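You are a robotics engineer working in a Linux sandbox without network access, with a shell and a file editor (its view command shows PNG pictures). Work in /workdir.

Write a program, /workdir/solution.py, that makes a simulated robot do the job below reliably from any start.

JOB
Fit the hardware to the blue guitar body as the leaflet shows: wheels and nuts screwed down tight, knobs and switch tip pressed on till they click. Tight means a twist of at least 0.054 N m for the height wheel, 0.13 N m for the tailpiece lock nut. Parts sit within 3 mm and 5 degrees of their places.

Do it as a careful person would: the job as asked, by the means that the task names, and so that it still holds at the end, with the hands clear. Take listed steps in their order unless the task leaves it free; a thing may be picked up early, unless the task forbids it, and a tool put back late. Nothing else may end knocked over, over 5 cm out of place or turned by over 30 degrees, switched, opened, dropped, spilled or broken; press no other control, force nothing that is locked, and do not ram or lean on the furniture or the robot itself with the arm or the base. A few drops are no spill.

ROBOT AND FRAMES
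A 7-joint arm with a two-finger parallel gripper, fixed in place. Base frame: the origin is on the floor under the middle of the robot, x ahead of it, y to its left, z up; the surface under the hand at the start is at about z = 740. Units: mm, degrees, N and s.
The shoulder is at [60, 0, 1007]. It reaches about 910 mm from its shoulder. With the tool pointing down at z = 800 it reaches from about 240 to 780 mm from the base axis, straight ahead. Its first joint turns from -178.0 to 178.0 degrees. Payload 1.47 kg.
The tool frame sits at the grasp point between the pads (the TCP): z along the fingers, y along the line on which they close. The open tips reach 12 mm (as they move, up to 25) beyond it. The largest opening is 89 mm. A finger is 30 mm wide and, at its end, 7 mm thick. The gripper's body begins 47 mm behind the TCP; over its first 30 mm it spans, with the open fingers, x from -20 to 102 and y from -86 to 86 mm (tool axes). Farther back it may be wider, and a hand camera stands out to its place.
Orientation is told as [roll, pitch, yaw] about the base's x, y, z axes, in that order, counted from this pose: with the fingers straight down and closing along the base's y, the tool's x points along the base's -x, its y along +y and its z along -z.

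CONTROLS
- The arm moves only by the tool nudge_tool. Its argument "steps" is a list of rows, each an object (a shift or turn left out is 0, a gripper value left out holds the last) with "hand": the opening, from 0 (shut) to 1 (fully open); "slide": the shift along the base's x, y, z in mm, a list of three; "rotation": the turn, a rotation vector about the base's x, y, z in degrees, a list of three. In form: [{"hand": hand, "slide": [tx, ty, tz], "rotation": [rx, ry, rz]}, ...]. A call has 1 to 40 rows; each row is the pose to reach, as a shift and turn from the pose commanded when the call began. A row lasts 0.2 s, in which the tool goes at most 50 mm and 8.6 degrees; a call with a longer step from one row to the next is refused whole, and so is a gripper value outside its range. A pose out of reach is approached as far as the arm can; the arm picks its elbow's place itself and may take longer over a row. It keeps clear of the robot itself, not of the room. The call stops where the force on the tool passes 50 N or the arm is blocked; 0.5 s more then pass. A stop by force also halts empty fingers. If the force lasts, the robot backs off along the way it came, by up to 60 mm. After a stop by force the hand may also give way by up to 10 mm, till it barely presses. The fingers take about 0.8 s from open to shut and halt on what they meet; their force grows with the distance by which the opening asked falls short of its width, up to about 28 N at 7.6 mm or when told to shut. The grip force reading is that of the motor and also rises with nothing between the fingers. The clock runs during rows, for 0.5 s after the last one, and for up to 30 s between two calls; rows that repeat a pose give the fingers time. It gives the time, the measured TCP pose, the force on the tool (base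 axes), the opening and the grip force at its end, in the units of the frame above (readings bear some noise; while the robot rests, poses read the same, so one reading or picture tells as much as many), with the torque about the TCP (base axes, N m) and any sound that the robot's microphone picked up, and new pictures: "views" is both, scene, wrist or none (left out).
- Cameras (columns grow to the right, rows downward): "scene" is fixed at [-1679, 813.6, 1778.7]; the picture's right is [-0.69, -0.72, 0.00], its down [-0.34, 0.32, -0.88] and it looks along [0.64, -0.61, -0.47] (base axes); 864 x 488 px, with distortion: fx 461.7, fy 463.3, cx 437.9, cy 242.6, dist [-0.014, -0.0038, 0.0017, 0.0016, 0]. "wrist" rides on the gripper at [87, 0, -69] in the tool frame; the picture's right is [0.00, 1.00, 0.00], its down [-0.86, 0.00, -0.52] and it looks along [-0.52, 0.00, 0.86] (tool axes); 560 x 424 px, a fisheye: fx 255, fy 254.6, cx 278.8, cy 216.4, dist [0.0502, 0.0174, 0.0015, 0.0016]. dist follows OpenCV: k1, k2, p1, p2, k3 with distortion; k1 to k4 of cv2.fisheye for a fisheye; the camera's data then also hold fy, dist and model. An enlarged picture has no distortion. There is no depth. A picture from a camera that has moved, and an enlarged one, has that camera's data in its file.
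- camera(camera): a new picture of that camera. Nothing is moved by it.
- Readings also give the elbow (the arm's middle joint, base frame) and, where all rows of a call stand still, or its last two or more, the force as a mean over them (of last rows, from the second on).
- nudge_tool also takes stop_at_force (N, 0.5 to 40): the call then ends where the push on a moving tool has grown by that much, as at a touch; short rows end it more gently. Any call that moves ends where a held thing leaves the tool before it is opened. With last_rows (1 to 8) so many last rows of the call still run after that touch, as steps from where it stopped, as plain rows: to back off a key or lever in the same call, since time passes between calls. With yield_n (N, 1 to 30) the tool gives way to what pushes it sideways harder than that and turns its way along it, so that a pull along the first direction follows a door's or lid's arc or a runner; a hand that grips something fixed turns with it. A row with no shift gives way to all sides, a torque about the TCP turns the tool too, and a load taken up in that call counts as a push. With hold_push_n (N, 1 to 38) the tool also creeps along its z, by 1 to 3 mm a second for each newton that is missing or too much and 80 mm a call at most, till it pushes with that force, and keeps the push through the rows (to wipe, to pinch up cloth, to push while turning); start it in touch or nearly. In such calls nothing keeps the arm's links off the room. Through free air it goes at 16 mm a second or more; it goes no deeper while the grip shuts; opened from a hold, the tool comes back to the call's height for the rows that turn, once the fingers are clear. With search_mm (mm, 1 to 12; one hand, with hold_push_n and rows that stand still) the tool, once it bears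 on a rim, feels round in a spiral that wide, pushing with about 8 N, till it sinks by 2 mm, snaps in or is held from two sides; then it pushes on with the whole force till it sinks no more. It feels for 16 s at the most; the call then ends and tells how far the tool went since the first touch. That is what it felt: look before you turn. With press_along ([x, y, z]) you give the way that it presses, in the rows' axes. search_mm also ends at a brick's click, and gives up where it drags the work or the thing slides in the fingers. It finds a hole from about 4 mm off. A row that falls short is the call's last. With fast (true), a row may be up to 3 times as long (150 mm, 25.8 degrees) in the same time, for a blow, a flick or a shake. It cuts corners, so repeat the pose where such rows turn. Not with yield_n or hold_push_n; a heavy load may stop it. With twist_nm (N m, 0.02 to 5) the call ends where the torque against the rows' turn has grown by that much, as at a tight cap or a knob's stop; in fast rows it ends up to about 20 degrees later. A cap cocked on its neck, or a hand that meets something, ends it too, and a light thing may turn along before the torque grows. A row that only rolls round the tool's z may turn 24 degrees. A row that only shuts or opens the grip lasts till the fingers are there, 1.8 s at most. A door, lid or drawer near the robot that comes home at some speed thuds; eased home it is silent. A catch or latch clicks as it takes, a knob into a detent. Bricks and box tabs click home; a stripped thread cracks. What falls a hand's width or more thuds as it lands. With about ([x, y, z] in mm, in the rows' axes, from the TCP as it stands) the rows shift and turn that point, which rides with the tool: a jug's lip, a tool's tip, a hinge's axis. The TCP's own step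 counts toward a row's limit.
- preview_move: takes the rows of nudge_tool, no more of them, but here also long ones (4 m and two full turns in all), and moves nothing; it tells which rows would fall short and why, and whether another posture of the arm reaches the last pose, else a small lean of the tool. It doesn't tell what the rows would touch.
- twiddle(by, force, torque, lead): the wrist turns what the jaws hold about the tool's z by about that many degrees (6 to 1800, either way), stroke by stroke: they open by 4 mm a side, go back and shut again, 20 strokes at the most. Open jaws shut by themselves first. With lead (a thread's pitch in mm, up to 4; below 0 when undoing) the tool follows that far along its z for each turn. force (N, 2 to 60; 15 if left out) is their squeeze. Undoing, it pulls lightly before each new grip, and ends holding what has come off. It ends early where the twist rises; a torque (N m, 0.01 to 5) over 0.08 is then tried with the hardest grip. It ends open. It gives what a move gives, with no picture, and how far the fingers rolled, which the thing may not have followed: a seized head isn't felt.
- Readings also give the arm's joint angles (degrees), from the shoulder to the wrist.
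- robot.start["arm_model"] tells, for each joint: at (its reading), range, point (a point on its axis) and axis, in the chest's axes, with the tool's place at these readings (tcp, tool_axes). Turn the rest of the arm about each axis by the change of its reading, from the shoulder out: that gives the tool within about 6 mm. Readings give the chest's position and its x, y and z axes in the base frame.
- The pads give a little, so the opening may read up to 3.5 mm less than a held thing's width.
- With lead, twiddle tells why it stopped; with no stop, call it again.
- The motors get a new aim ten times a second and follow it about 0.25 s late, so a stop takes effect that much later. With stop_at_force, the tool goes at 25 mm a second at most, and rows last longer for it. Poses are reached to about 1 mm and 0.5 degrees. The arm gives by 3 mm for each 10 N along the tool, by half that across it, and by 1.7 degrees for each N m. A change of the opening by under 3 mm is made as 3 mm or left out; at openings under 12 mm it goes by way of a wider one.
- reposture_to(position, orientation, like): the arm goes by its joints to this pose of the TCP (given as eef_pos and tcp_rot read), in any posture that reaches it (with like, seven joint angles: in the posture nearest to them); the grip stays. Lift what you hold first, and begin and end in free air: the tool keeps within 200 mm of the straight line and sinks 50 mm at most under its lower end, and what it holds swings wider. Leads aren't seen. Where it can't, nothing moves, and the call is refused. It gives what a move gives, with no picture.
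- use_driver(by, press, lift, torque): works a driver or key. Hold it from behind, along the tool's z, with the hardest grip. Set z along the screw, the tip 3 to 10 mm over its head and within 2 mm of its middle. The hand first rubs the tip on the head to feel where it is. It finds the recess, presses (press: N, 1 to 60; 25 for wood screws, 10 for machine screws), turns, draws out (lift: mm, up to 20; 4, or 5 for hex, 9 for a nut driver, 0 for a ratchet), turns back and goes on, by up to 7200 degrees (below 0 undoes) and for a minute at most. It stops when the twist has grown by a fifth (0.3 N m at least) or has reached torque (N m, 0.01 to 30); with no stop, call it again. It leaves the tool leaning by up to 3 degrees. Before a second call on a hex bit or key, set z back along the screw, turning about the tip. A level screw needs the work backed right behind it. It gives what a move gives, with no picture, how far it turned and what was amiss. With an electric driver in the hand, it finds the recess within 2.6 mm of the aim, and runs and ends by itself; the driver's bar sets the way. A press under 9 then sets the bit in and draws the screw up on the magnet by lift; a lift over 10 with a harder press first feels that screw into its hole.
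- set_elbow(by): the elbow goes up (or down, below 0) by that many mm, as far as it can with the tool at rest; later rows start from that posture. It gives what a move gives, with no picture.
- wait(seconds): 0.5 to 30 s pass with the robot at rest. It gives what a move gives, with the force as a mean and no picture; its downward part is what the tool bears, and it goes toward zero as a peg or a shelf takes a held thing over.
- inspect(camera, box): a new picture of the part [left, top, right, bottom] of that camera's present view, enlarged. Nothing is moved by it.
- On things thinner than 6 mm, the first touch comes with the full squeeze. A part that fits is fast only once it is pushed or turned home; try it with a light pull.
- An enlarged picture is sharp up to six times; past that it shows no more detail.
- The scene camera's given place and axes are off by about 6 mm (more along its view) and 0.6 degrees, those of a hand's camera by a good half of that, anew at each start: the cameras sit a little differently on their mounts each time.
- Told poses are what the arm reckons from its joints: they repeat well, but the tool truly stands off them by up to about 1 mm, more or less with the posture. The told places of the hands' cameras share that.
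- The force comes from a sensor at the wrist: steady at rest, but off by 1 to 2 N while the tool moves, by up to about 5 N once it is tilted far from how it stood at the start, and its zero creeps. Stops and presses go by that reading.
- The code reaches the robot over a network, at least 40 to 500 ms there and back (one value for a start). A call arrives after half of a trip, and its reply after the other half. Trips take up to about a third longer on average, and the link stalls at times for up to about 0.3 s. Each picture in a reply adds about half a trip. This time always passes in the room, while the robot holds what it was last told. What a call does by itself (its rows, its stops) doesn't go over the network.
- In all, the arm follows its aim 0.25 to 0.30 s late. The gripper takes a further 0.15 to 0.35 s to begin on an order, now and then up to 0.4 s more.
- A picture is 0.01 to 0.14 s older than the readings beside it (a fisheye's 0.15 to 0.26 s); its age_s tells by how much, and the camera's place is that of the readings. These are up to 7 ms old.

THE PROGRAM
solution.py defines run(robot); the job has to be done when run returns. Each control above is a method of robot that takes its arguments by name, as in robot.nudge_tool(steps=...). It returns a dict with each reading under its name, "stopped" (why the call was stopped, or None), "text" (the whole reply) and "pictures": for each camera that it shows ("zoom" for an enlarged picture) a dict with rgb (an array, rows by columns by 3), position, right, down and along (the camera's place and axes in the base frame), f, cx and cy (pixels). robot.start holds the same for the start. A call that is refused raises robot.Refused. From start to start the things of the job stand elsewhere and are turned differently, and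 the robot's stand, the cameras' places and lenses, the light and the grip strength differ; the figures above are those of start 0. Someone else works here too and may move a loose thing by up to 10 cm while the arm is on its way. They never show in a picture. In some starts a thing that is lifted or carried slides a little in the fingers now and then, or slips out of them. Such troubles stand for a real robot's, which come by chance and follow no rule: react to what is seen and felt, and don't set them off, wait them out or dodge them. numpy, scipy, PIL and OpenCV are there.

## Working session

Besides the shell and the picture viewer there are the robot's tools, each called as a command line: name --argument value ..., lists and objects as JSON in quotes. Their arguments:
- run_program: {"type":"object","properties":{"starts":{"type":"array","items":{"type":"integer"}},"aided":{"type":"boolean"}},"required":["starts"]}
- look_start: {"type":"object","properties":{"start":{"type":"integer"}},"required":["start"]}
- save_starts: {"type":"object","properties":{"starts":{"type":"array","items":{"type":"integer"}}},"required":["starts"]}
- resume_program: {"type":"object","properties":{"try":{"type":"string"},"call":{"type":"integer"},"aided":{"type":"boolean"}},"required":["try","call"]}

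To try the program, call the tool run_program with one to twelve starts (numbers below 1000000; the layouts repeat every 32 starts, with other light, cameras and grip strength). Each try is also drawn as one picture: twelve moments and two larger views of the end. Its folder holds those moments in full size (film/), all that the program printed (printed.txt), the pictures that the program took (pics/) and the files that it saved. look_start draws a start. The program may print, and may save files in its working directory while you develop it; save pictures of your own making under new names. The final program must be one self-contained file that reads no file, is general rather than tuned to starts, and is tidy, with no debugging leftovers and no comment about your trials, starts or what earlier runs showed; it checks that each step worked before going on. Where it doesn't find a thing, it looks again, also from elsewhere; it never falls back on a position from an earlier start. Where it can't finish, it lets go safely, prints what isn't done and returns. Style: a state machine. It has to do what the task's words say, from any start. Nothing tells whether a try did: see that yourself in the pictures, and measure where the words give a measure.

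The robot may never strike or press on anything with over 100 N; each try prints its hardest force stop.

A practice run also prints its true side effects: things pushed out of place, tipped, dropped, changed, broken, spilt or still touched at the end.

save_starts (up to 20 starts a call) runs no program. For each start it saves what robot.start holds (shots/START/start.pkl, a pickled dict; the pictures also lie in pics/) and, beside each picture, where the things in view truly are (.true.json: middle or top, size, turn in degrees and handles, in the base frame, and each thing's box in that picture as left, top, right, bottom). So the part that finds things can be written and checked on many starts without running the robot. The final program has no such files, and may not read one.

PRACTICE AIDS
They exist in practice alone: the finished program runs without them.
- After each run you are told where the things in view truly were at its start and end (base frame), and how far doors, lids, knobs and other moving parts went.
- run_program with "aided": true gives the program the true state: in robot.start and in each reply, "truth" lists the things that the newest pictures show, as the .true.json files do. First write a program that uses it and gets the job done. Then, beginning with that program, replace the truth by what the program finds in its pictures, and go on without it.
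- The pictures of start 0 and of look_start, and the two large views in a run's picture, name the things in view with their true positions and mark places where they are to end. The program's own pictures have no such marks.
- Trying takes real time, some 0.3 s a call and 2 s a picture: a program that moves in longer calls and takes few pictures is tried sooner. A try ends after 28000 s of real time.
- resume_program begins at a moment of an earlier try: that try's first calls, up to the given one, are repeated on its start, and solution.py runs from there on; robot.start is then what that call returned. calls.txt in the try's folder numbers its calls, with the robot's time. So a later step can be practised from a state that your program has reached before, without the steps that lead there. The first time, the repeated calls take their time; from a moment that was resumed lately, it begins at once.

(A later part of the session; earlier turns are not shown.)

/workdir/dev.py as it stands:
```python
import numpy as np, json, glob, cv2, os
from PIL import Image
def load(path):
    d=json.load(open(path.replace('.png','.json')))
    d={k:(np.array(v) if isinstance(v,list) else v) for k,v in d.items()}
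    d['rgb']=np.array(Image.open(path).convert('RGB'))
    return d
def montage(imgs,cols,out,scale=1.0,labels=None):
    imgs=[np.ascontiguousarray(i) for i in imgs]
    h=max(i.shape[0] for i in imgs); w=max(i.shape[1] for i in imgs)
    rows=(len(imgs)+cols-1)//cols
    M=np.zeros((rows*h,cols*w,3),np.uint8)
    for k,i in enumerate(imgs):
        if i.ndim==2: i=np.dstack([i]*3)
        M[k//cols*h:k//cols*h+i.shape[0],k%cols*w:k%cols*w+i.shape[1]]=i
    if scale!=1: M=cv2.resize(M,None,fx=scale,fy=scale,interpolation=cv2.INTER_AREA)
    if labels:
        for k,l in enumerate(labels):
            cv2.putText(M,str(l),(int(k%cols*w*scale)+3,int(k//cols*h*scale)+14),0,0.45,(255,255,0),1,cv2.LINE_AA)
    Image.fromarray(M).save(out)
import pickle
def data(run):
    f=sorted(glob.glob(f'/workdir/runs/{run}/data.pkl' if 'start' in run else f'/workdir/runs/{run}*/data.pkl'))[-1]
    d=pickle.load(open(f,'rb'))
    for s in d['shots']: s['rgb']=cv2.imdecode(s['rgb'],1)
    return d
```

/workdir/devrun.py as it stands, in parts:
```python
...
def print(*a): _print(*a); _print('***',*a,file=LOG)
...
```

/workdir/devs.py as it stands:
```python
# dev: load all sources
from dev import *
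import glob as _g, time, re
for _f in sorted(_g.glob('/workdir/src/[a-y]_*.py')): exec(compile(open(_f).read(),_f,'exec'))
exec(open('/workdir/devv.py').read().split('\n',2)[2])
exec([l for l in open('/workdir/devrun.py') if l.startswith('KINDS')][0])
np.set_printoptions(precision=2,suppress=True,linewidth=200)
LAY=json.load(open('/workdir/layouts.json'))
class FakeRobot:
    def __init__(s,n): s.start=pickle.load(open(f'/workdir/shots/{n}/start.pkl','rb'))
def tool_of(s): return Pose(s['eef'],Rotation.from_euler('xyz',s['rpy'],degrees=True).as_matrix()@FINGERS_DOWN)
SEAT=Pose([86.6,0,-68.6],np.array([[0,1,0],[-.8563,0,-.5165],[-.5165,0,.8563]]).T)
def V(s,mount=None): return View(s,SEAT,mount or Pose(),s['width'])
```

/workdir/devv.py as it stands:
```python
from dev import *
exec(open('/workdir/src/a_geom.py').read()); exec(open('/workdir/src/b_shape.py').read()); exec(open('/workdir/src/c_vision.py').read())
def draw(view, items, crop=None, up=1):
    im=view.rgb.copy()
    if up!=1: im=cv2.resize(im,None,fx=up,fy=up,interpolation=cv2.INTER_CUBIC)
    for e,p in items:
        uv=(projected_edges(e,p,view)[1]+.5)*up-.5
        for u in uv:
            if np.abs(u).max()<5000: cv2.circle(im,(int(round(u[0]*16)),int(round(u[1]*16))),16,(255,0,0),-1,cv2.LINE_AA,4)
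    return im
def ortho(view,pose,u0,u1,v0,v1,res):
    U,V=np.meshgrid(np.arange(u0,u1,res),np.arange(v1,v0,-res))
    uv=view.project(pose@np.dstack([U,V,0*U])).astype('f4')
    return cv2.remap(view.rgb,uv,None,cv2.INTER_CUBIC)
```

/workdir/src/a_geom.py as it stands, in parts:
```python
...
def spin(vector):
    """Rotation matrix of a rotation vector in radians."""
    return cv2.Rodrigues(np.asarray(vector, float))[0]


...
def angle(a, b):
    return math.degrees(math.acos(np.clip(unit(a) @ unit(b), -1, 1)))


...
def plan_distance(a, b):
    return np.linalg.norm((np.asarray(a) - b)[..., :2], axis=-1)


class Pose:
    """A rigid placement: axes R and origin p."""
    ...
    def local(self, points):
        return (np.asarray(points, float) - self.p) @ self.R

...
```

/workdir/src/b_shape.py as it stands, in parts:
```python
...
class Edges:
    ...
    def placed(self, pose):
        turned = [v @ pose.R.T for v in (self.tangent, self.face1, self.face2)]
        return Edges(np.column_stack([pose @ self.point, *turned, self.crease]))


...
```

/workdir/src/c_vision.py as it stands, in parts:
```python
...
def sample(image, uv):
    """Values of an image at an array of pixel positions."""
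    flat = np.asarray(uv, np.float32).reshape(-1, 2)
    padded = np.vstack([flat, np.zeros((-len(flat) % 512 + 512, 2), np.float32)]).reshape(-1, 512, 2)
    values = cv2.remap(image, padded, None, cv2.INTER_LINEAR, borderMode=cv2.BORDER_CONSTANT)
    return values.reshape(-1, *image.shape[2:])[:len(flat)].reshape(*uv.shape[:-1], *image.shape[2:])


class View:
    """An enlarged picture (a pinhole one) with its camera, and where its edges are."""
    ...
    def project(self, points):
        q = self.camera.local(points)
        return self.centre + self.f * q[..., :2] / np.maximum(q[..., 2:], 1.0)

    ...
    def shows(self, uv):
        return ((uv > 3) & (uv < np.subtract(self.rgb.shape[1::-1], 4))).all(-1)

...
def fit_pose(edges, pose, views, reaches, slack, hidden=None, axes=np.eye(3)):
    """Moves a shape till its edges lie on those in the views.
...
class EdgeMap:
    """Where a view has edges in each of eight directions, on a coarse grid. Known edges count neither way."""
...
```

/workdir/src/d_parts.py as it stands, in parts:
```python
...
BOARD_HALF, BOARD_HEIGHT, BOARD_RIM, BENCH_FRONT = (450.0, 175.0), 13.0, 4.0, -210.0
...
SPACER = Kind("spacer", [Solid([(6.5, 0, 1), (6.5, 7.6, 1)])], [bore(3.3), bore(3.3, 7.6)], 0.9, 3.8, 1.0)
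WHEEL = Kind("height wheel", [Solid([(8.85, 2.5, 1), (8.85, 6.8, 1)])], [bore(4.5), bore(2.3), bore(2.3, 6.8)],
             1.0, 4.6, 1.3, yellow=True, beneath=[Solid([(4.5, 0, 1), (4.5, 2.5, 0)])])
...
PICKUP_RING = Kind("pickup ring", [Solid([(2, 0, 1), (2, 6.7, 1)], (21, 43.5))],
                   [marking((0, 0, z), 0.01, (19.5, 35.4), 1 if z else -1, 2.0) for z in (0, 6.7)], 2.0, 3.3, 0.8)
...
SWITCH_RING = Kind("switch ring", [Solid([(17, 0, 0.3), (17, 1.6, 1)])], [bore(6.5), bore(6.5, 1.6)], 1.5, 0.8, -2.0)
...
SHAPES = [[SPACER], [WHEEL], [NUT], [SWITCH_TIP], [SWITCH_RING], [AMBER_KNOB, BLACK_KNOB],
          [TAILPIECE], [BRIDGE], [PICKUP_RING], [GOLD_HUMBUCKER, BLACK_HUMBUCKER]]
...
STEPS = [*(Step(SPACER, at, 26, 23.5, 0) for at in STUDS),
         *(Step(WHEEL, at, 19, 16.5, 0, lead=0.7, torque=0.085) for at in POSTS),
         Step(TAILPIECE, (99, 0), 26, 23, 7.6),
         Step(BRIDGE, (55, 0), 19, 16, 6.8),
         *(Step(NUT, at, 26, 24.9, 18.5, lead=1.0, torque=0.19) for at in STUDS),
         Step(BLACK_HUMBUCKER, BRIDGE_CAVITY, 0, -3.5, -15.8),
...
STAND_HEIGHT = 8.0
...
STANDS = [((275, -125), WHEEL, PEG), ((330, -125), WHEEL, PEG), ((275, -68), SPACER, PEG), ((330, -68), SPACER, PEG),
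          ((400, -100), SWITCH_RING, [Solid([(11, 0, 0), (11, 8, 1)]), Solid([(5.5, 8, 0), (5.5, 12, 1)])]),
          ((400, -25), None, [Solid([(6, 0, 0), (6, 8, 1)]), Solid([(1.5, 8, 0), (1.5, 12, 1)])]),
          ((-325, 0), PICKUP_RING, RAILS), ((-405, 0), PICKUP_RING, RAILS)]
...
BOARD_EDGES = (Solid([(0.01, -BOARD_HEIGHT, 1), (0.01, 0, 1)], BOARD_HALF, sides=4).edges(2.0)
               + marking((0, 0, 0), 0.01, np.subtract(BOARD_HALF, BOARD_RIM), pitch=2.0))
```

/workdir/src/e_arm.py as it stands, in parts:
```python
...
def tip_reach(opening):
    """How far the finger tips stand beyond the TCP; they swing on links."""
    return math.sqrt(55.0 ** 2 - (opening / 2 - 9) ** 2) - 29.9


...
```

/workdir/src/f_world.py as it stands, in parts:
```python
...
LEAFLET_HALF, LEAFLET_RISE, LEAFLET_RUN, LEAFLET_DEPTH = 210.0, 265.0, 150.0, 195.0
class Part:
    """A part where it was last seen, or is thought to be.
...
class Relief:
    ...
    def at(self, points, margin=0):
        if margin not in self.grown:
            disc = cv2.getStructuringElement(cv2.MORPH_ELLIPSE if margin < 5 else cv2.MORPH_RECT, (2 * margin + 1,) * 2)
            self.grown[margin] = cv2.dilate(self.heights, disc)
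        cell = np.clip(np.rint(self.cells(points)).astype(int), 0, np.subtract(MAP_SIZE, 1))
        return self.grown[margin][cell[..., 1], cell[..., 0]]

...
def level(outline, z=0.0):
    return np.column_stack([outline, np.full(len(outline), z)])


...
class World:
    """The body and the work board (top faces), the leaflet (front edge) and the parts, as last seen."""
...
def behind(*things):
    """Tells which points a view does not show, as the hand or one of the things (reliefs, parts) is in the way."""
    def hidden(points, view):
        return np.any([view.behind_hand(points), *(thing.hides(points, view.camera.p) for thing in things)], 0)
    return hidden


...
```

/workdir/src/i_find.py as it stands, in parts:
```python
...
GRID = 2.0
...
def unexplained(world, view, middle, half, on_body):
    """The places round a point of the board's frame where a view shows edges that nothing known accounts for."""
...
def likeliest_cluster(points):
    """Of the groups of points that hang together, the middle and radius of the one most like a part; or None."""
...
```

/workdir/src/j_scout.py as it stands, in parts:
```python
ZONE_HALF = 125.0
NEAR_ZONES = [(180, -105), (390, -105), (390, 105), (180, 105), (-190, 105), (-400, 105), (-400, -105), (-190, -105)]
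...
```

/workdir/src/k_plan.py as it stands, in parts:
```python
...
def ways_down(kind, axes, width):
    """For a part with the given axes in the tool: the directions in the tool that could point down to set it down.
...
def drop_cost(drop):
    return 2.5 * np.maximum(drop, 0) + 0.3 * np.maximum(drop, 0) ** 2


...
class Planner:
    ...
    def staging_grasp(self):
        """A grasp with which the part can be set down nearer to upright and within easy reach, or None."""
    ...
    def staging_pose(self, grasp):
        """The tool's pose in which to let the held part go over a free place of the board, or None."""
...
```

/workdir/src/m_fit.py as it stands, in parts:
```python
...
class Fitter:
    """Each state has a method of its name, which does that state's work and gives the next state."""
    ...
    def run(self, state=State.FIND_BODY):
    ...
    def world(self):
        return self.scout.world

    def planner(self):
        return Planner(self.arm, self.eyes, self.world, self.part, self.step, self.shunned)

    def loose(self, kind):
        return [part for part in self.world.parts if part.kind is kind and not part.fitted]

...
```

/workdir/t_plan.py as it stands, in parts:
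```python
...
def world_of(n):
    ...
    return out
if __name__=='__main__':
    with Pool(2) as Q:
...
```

View /tmp/o.png

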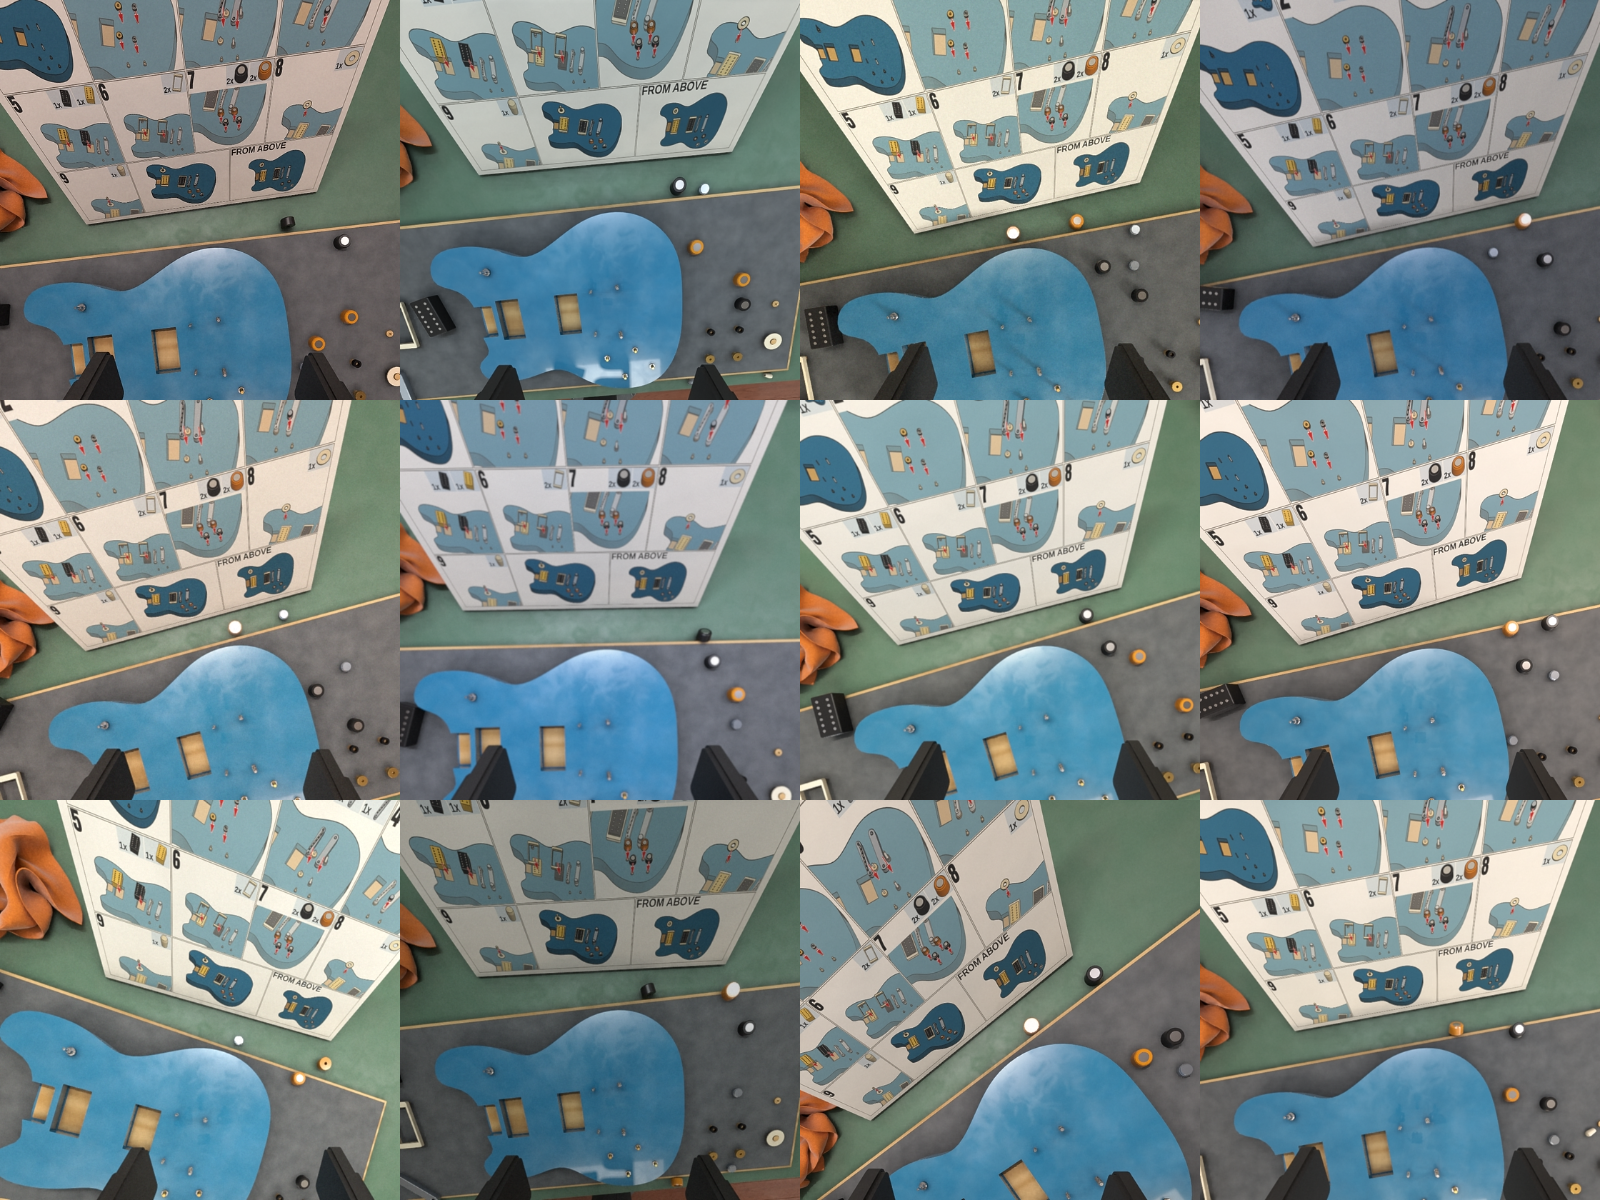

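```bash
cd /workdir
cat > devck.py <<'E'
def restore(F,c):
    K={k.name:k for ks in SHAPES for k in ks}
    w=World(Pose(*c['body'])); w.board=Pose(*c['board']); w.leaflet=Pose(*c['leaflet']); w.clutter=c['clutter']
    for name,p,fitted in c['parts']:
        q=Part(K[name],Pose(*p)); q.fitted=fitted; w.parts.append(q)
    F.scout.world=w; F.placed={STEPS[i]:w.parts[j] for i,j in c['placed'].items()}
    for s,p in F.placed.items(): p.fast=bool(s.lead or s.clicks)
    F.eyes.seat=Pose(*c['seat']); F.eyes.mount=Pose(*c['mount']); F.eyes.grip_offset=c['goff']; F.arm.bias=c['bias']
    return F
E
cat >> devs.py <<'E'
exec(open('/workdir/devck.py').read())
def note(*a,end='\n'): print(*a,end=end)
def offline(run,placed):
    C=pickle.load(open(f'/workdir/runs/{run}/ckpt.pkl','rb')); c=[c for c in C.values() if c['state']=='NEXT_STEP' and len(c['placed'])==placed][-1]
    F=restore(Fitter(FakeRobot(int(run.split('start')[1])%32)),c); F.step=STEPS[placed]; F.part=F.loose(F.step.kind)[0]
    return F
E
cat > /tmp/t.py <<'E'
from devs import *
F=offline('026_start73',5); P=F.planner(); p=F.part
t=time.time(); g=P.staging_grasp(); print(time.time()-t, g.opening,g.width,angle(g.tool.axis,-Z),g.tool.R[2], g.held.R, g.held@(Z*p.kind.waist)-Z*tip_reach(g.width))
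s=P.staging_pose(g); print(F.world.board.local(s.p),angle(s.axis,-Z),angle((s@g.held).axis,Z))
print([F.world.board.local(x).round() for x in P.free_spots])
downs,cost,over=ways_down(p.kind,g.held.R,g.width); waist=g.held@(Z*p.kind.waist); drop=over-downs@(waist-Z*tip_reach(g.width)); print(downs,cost,drop,cost+drop_cost(drop))
rng=np.random.default_rng(0)
for i in range(8):
    h=Pose(g.held.p+rng.uniform(-.5,.5,3),spin(np.radians(rng.uniform(-.5,.5,3)))@g.held.R); s=P.staging_pose(g._replace(held=h)); print(s and (F.world.board.local(s.p),angle(s.axis,-Z),angle((s@h).axis,Z)))
E
export OMP_NUM_THREADS=1 OPENBLAS_NUM_THREADS=1; ./py /tmp/t.py
```

```text
0.18294763565063477 25.60000000000016 13.3 30.000430554467865 [ 0.5  -0.   -0.87] [[-0.5   0.86  0.  ]
 [ 0.   -0.    1.  ]
 [ 0.86  0.5   0.  ]] [-11.5   -0.06  -4.  ]
[-243.43  -18.99   30.95] 54.00000000026827 36.00005728661461
[array([-225.,  -10.,    0.]), array([-250., -100.,    0.]), array([305.,  75.,  -0.]), array([-385., -110.,    0.]), array([365.,  60.,   0.]), array([-320., -110.,    0.]), array([270.,  25.,  -0.]), array([390., 115.,   0.])]
[[ 0.    0.    1.  ]
 [-0.   -0.1   0.99]
 [-0.   -0.21  0.98]
 [-0.   -0.31  0.95]
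 [-0.   -0.41  0.91]
 [-0.   -0.5   0.87]
 [-0.   -0.59  0.81]
 [-0.   -0.67  0.74]
 [-0.   -0.74  0.67]
 [-0.   -0.81  0.59]
 [-0.   -0.87  0.5 ]] [424.29 422.82 128.87 134.44 139.55 144.22 148.53 152.55 156.38  35.    28.79] [-19.99 -18.59 -16.98 -15.17 -13.2  -11.12  -8.91  -6.6   -4.2   -1.75   5.18] [424.29 422.82 128.87 134.44 139.55 144.22 148.53 152.55 156.38  35.    49.76]
None
None
(array([-243.06,  -19.09,   31.22]), 54.00000000026825, 35.675845882796935)
None
(array([-243.51,  -19.42,   31.42]), 54.00000000026827, 36.48113453603418)
None
None
(array([-243.27,  -18.95,   31.22]), 54.00000000026828, 36.39003702211188)
```

```bash
cd /workdir; cat runs/026_start74/pics/044_zoom.json 2>/dev/null || ls runs/026_start74/pics | sed -n 30,40p; cat dev.py devv.py; ./lg 026_start74 | grep -e "pickup ring" | cut -c1-400
```

```text
{"position": [460.0, 25.5, 935.6], "right": [0.9886, -0.1506, -0.0052], "down": [-0.1264, -0.8475, 0.5156], "along": [-0.082, -0.509, -0.8568], "f": 334.5, "cx": 305.5, "cy": 285.1, "age_s": 0.186}import numpy as np, json, glob, cv2, os
from PIL import Image
def load(path):
    d=json.load(open(path.replace('.png','.json')))
    d={k:(np.array(v) if isinstance(v,list) else v) for k,v in d.items()}
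    d['rgb']=np.array(Image.open(path).convert('RGB'))
    return d
def montage(imgs,cols,out,scale=1.0,labels=None):
    imgs=[np.ascontiguousarray(i) for i in imgs]
    h=max(i.shape[0] for i in imgs); w=max(i.shape[1] for i in imgs)
    rows=(len(imgs)+cols-1)//cols
    M=np.zeros((rows*h,cols*w,3),np.uint8)
    for k,i in enumerate(imgs):
        if i.ndim==2: i=np.dstack([i]*3)
        M[k//cols*h:k//cols*h+i.shape[0],k%cols*w:k%cols*w+i.shape[1]]=i
    if scale!=1: M=cv2.resize(M,None,fx=scale,fy=scale,interpolation=cv2.INTER_AREA)
    if labels:
        for k,l in enumerate(labels):
            cv2.putText(M,str(l),(int(k%cols*w*scale)+3,int(k//cols*h*scale)+14),0,0.45,(255,255,0),1,cv2.LINE_AA)
    Image.fromarray(M).save(out)
import pickle
def data(run):
    f=sorted(glob.glob(f'/workdir/runs/{run}/data.pkl' if 'start' in run else f'/workdir/runs/{run}*/data.pkl'))[-1]
    d=pickle.load(open(f,'rb'))
    for s in d['shots']: s['rgb']=cv2.imdecode(s['rgb'],1)
    return d
from dev import *
exec(open('/workdir/src/a_geom.py').read()); exec(open('/workdir/src/b_shape.py').read()); exec(open('/workdir/src/c_vision.py').read())
def draw(view, items, crop=None, up=1):
    im=view.rgb.copy()
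    if up!=1: im=cv2.resize(im,None,fx=up,fy=up,interpolation=cv2.INTER_CUBIC)
    for e,p in items:
        uv=(projected_edges(e,p,view)[1]+.5)*up-.5
        for u in uv:
            if np.abs(u).max()<5000: cv2.circle(im,(int(round(u[0]*16)),int(round(u[1]*16))),16,(255,0,0),-1,cv2.LINE_AA,4)
    return im
def ortho(view,pose,u0,u1,v0,v1,res):
    U,V=np.meshgrid(np.arange(u0,u1,res),np.arange(v1,v0,-res))
    uv=view.project(pose@np.dstack([U,V,0*U])).astype('f4')
    return cv2.remap(view.rgb,uv,None,cv2.INTER_CUBIC)
[693 2186s] PICK pickup ring | before grasp [-0.04 0.02 -0. ] 0.76 544.00 | gripped 46.10 of 46.00 F [-0.5 -0.2 0.4] lean 0.00 |
[699 2201s] HOVER pickup ring | !! 700 stopped in row 10: the held thing left the tool; the commanded pose is now the measured one |*** Trouble in HOVER: the arm did not get where it was sent (stopped in row 10: the held thing left the tool; the commanded pose is now the measured one) |
[700 2203s] RECOVER pickup ring |
[707 2214s] SEARCH pickup ring | plan [-135.9 -2. 47.6] T0 share 0.83 true [ 0.6 1.2 -0.6] 0 |
[796 2394s] SHOVE pickup ring |
[809 2442s] SEARCH pickup ring | plan [-149.6 12.1 47.5] T0 share 0.59 true [-3.3 1.4 -0.5] 0 |
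[868 2567s] PICK pickup ring | before grasp [-3.13 0.75 -0. ] 0.75 546.00 | plan [-150.3 8.8 47.6] T0 share 0.88 true [-0.1 0.7 -0.6] 0 |
[877 2597s] PICK pickup ring | before grasp [-0.15 0.16 -0. ] 0.76 546.00 | gripped 45.60 of 46.00 F [-1.2 -0.8 3.6] lean 0.00 |
[883 2613s] HOVER pickup ring | in hand [-0.49 0.17 -0. ] 0.73 free [-0.35 0.19 -0.24] 0.03 true [-0.3 -0.9 -0.4] 1 | place [ 0.4 0.02 -0. ] 0.67 280.60 | poke (0, 0) off [-0.46 -0.33] touch 5.90 [-1. -0.8 0.8] | lowered 5.90 room 0.00 [-1. -0.8 0.8] |
[890 2628s] CHECK pickup ring | check [ 0.54 -0.22 -0.45] 0.23 0.64 0.90 3 | plan [-403.3 -0.3 11.4] T0 share 0.89 true [ 0.3 0.7 -0.4] 0 |
[904 2650s] PICK pickup ring | before grasp [-0.07 0.2 0.01] 0.72 544.00 | gripped 45.60 of 46.00 F [-0.7 -0.8 3.2] lean 0.00 |
[910 2666s] HOVER pickup ring | in hand [0.39 0.18 0. ] 0.65 free [0.39 0.28 0.18] -0.36 true [ 0.4 -1.1 0.9] 1 | place [-0.41 0.14 0. ] 0.57 281.60 | poke (0, 0) off [0.36 0.04] touch 5.71 [-1.1 -0.6 0.6] | lowered 0.01 room 6.50 [-1.1 -0.5 1.2] |
[919 2684s] CHECK pickup ring | check [-0.46 -0.16 -0.49] 0.78 0.17 0.89 3 | plan [299.2 170.6 6.9] T0 share 0.79 true [-0.1 0.2 0. ] 0 |
```

```bash
cd /workdir; ls runs/026_start74/pics/*.png | sed 's/.*pics.//; s/_zoom.png//' | awk '$1>700 && $1<880' | tr '\n' ' '; python3 - <<'E'
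from dev import *
import glob,re
fs=sorted(glob.glob('/workdir/runs/026_start74/pics/*_zoom.png'))
n=lambda f:int(os.path.basename(f).split('_')[0])
sel=[f for f in fs if n(f) in range(700,712) or n(f) in range(786,815)][:12]
montage([load(f)['rgb'] for f in sel],4,'/tmp/o.png',0.65,[n(f) for f in sel])
E
```

```text
702 705 707 709 720 722 724 726 732 742 744 746 748 752 754 756 764 766 768 770 772 774 777 780 783 786 789 792 795 798 801 804 807 811 813 815 817 819 821 823 825 827 830 833 836 838 840 842 845 847 849 852 854 856 858 867 869 872 874 876 878 
```

View /tmp/o.png

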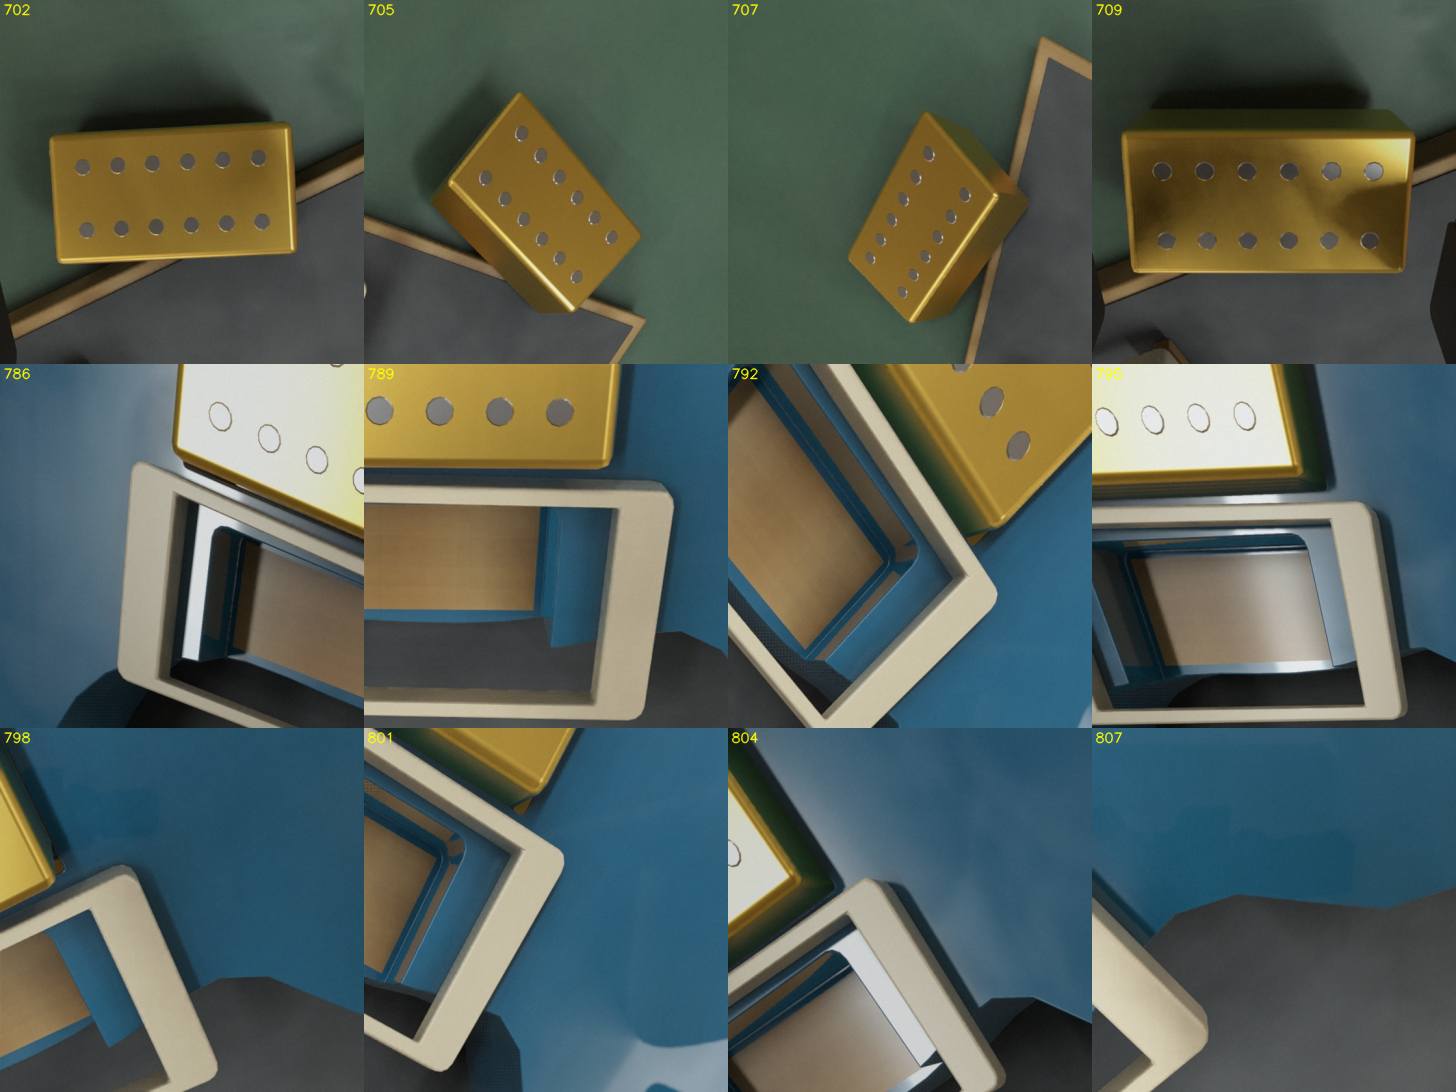

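```bash
cd /workdir; cat > /tmp/t.py <<'E'
from devs import *
d=data('026_start74'); M=Pose(*d['mount']); S=Pose(*d['seat'])
sh=[s for s in d['shots'] if s['tag'].startswith('SURVEY')]
F=offline('026_start74',0); w=F.world
print(len(sh))
allp=w.parts; w.parts=allp[:7]
ims=[]
for (u,v),s in zip(NEAR_ZONES[:2],sh):
    view=View(s,S,M,s['width']); m=unexplained(w,view,(u,v),ZONE_HALF,False); im=view.rgb.copy()
    for p in view.project(m): cv2.circle(im,tuple(np.rint(p).astype(int).tolist()),1,(255,0,0),-1)
    ims+=[view.rgb,im]
tgt=w.board@(319,-160,5)
for s in sh[8:]:
    view=View(s,S,M,s['width']); uv=view.project(tgt)
    if np.abs(uv-280).max()<150 and view.f>800: ims.append(view.rgb); print(s['call'],uv,view.f)
montage(ims[:8],4,'/tmp/o.png',0.7)
E
export OMP_NUM_THREADS=1 OPENBLAS_NUM_THREADS=1; ./py /tmp/t.py
```

```text
77
```

View /tmp/o.png

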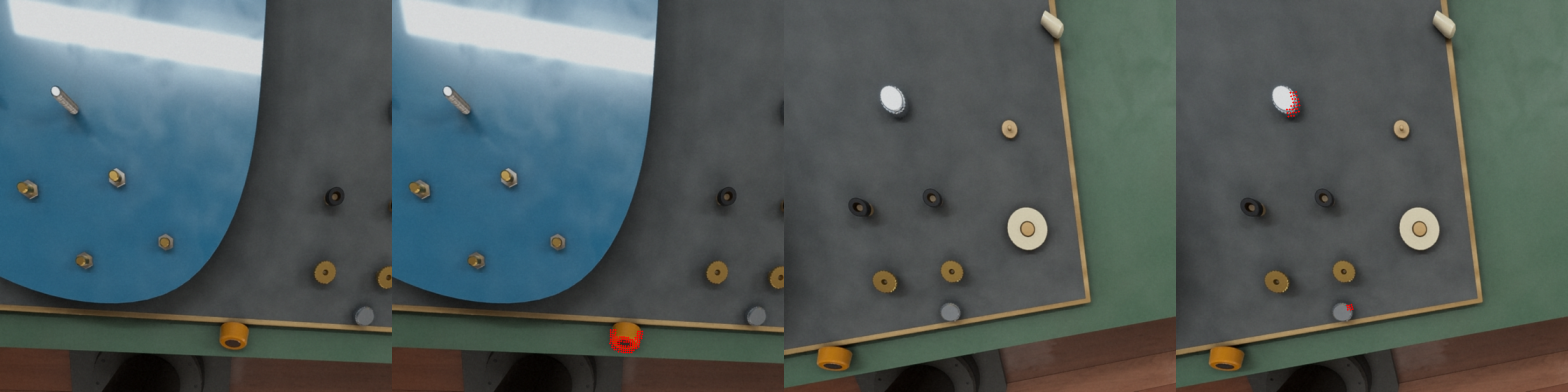

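```bash
cd /workdir; cat > t_zone.py <<'E'
from devs import *
import sys
from t_plan import world_of
def zone_views(run):
    c=[c for c in pickle.load(open(f'/workdir/runs/{run}/ckpt.pkl','rb')).values() if c['state']=='SURVEY'][0]
    n=int(run.split('start')[1])%32; F=restore(Fitter(FakeRobot(n)),c); w=F.world
    w.parts=[Part(kind, w.board @ Pose((*at, STAND_HEIGHT))) for at, kind, _ in STANDS if kind]
    fs=sorted(glob.glob(f'/workdir/runs/{run}/pics/*_zoom.png'),key=lambda f:int(os.path.basename(f).split('_')[0])); out=[]
    for f in fs[14:30]:
        j=json.load(open(f.replace('.png','.json')))
        for z in NEAR_ZONES[len(out):len(out)+1]:
            for k in (1,.8,.6):
                if np.linalg.norm(w.board@(z[0]*k,z[1]*k,300)-j['position'])<8: out.append((z,View(load(f),F.eyes.seat,F.eyes.mount,88.9))); break
    w.board=fit_pose(BOARD_EDGES,w.board,[v for _,v in out],(3,2,1),(1,1,.01,.001,.001,.1),behind(w.relief()))
    return F,out,world_of(n).parts
def raw(world, view, middle, half, on_body):
    relief = world.relief()
    u, v = (np.arange(m - half, m + half, GRID) for m in middle)
    local = level(np.dstack(np.meshgrid(u, v)).reshape(-1, 2))
    points = world.board @ local
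    ground = world.ground().at(points)
    points[:, 2] = ground + 3
    uv = view.project(points)
    limit = np.maximum(ground if on_body else 0, world.board.p[2]) + 1
    free = view.shows(uv) & (relief.at(points, 2) < limit)
    along, back = world.leaflet.local(points)[:, :2].T
    free &= (np.abs(along) > LEAFLET_HALF + 10) | (back < -6)
    free[free] = ~behind(relief)(points[free], view)
    free = cv2.erode(free.reshape(len(v), len(u)).astype(np.uint8), np.ones((5, 5), np.uint8), borderValue=1)
    strength = sample(EdgeMap(view, 2, 0, [(BOARD_EDGES, world.board)]).maps.max(0).astype(np.float32), uv / 2)
    return points,free*(local[:, 1] > BENCH_FRONT + 1).reshape(free.shape),strength.reshape(free.shape)
if __name__=='__main__':
    out={}
    for s in (64,65,66,67,68,69,70,71,73,74,75,79):
        F,vs,truth=zone_views(f'026_start{s}'); w=F.world
        out[s]=([raw(w,v,z,ZONE_HALF,False) for z,v in vs],[(p.kind.name,p.centre,p.kind.radius) for p in truth if p.kind not in (WHEEL,SPACER,PICKUP_RING,SWITCH_RING)],(w.board.p,w.board.R))
        print(s,len(vs))
    pickle.dump(out,open('/tmp/zones.pkl','wb'))
E
export OMP_NUM_THREADS=1 OPENBLAS_NUM_THREADS=1; ./py t_zone.py
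cat > /tmp/t.py <<'E'
from devs import *
D=pickle.load(open('/tmp/zones.pkl','rb'))
disc=lambda n:cv2.getStructuringElement(cv2.MORPH_ELLIPSE,(n,n))
def variant(th,close,op):
    def f(free,strength):
        m=(free*(strength>th)).astype(np.uint8)
        if close: m=cv2.morphologyEx(m,cv2.MORPH_CLOSE,disc(close),borderValue=0)
        return cv2.morphologyEx(m,cv2.MORPH_OPEN,np.ones((op,op),np.uint8),borderValue=0)
    return f
for args in [(.25,0,3),(.25,7,3),(.25,9,3),(.25,9,4),(.15,0,3),(.15,9,4),(.1,9,4),(.33,9,3),(.33,9,4)]:
    f=variant(*args); miss=[]; false=0; weak=[]; tot=0
    for s,(zs,truth,b) in D.items():
        marks=np.vstack([p[f(fr,st).ravel()>0] for p,fr,st in zs]); B=Pose(*b)
        for name,c,r in truth:
            n=(plan_distance(marks,c)<r+4).sum()
            if n<=10: miss.append((s,name,B.local(c)[:2].round().tolist()))
            weak.append(n)
        rest=marks[np.all([plan_distance(marks,c)>r+14 for _,c,r in truth],0)]
        while True:
            c=likeliest_cluster(rest)
            if c is None: break
            tot+=1; rest=rest[plan_distance(rest,c[0])>c[1]+1]
    print(args,'false',tot,'weakest',sorted(weak)[:12],miss)
E
./py /tmp/t.py
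```

```text
64 8
65 8
66 8
67 8
68 8
69 8
70 8
71 8
73 8
74 8
75 8
79 8
(0.25, 0, 3) false 27 weakest [np.int64(0), np.int64(0), np.int64(9), np.int64(9), np.int64(9), np.int64(15), np.int64(18), np.int64(20), np.int64(24), np.int64(26), np.int64(29), np.int64(37)] [(64, 'lock nut', [243.0, -65.0]), (67, 'switch tip', [458.0, -108.0]), (68, 'switch tip', [434.0, -170.0]), (74, 'lock nut', [318.0, -160.0]), (75, 'amber knob', [154.0, 186.0])]
(0.25, 7, 3) false 21 weakest [np.int64(0), np.int64(9), np.int64(15), np.int64(34), np.int64(38), np.int64(40), np.int64(44), np.int64(47), np.int64(53), np.int64(55), np.int64(57), np.int64(70)] [(64, 'lock nut', [262.0, -171.0]), (68, 'switch tip', [434.0, -170.0])]
(0.25, 9, 3) false 15 weakest [np.int64(21), np.int64(36), np.int64(40), np.int64(42), np.int64(51), np.int64(53), np.int64(55), np.int64(57), np.int64(64), np.int64(64), np.int64(74), np.int64(77)] []
(0.25, 9, 4) false 17 weakest [np.int64(0), np.int64(0), np.int64(24), np.int64(28), np.int64(33), np.int64(36), np.int64(47), np.int64(51), np.int64(55), np.int64(62), np.int64(74), np.int64(75)] [(68, 'switch tip', [434.0, -170.0]), (75, 'amber knob', [154.0, 186.0])]
(0.15, 0, 3) false 33 weakest [np.int64(0), np.int64(18), np.int64(27), np.int64(32), np.int64(34), np.int64(36), np.int64(37), np.int64(38), np.int64(42), np.int64(43), np.int64(44), np.int64(51)] [(68, 'switch tip', [434.0, -170.0])]
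(0.15, 9, 4) false 19 weakest [np.int64(0), np.int64(39), np.int64(44), np.int64(46), np.int64(55), np.int64(59), np.int64(66), np.int64(78), np.int64(84), np.int64(85), np.int64(88), np.int64(90)] [(75, 'amber knob', [154.0, 186.0])]
(0.1, 9, 4) false 23 weakest [np.int64(41), np.int64(55), np.int64(58), np.int64(59), np.int64(66), np.int64(68), np.int64(84), np.int64(91), np.int64(91), np.int64(91), np.int64(91), np.int64(98)] []
(0.33, 9, 3) false 15 weakest [np.int64(9), np.int64(12), np.int64(34), np.int64(35), np.int64(39), np.int64(41), np.int64(49), np.int64(53), np.int64(54), np.int64(56), np.int64(58), np.int64(64)] [(75, 'amber knob', [154.0, 186.0])]
(0.33, 9, 4) false 16 weakest [np.int64(0), np.int64(0), np.int64(0), np.int64(20), np.int64(22), np.int64(32), np.int64(35), np.int64(40), np.int64(50), np.int64(51), np.int64(53), np.int64(56)] [(68, 'amber knob', [134.0, 192.0]), (68, 'switch tip', [434.0, -170.0]), (75, 'amber knob', [154.0, 186.0])]
```

```bash
cd /workdir; sed -i 's/^for args in .*/for args in [(.2,9,3),(.15,9,3),(.1,9,3),(.05,9,3),(.15,11,3),(.15,7,3)]:/; s/sorted(weak)\[:12\]/np.sort(weak)[:12]/' /tmp/t.py; cat >> /tmp/t.py <<'E'
f=variant(.15,9,3); ims=[]
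for s,(zs,truth,b) in list(D.items()):
    B=Pose(*b); im=np.zeros((250,540,3),np.uint8)
    for p,fr,st in zs:
        q=np.rint(B.local(p)[:,:2]/2*[1,-1]+[270,125]).astype(int).clip(0,[539,249]); im[q[fr.ravel()>0,1],q[fr.ravel()>0,0],2]=110
    for p,fr,st in zs:
        q=np.rint(B.local(p)[:,:2]/2*[1,-1]+[270,125]).astype(int).clip(0,[539,249]); m=f(fr,st).ravel()>0; im[q[m,1],q[m,0]]=255
    for n,c,r in truth: cv2.circle(im,tuple(np.rint(B.local(c)[:2]/2*[1,-1]+[270,125]).astype(int).tolist()),2,(255,0,0),-1)
    ims.append(im)
montage(ims,3,'/tmp/o.png',1,list(D))
E
export OMP_NUM_THREADS=1 OPENBLAS_NUM_THREADS=1; ./py /tmp/t.py
```

```text
(0.2, 9, 3) false 21 weakest [39 44 46 51 55 57 58 60 68 76 84 84] []
(0.15, 9, 3) false 26 weakest [39 48 52 58 59 59 66 83 84 89 89 97] []
(0.1, 9, 3) false 41 weakest [ 50  56  59  62  68  71  93  94  95  97  98 100] []
(0.05, 9, 3) false 74 weakest [ 52  63  66  77  82  84  99 100 100 102 103 105] []
(0.15, 11, 3) false 49 weakest [48 59 62 64 66 67 89 90 91 93 97 97] []
(0.15, 7, 3) false 33 weakest [18 20 21 48 48 51 59 59 64 66 83 89] []
```

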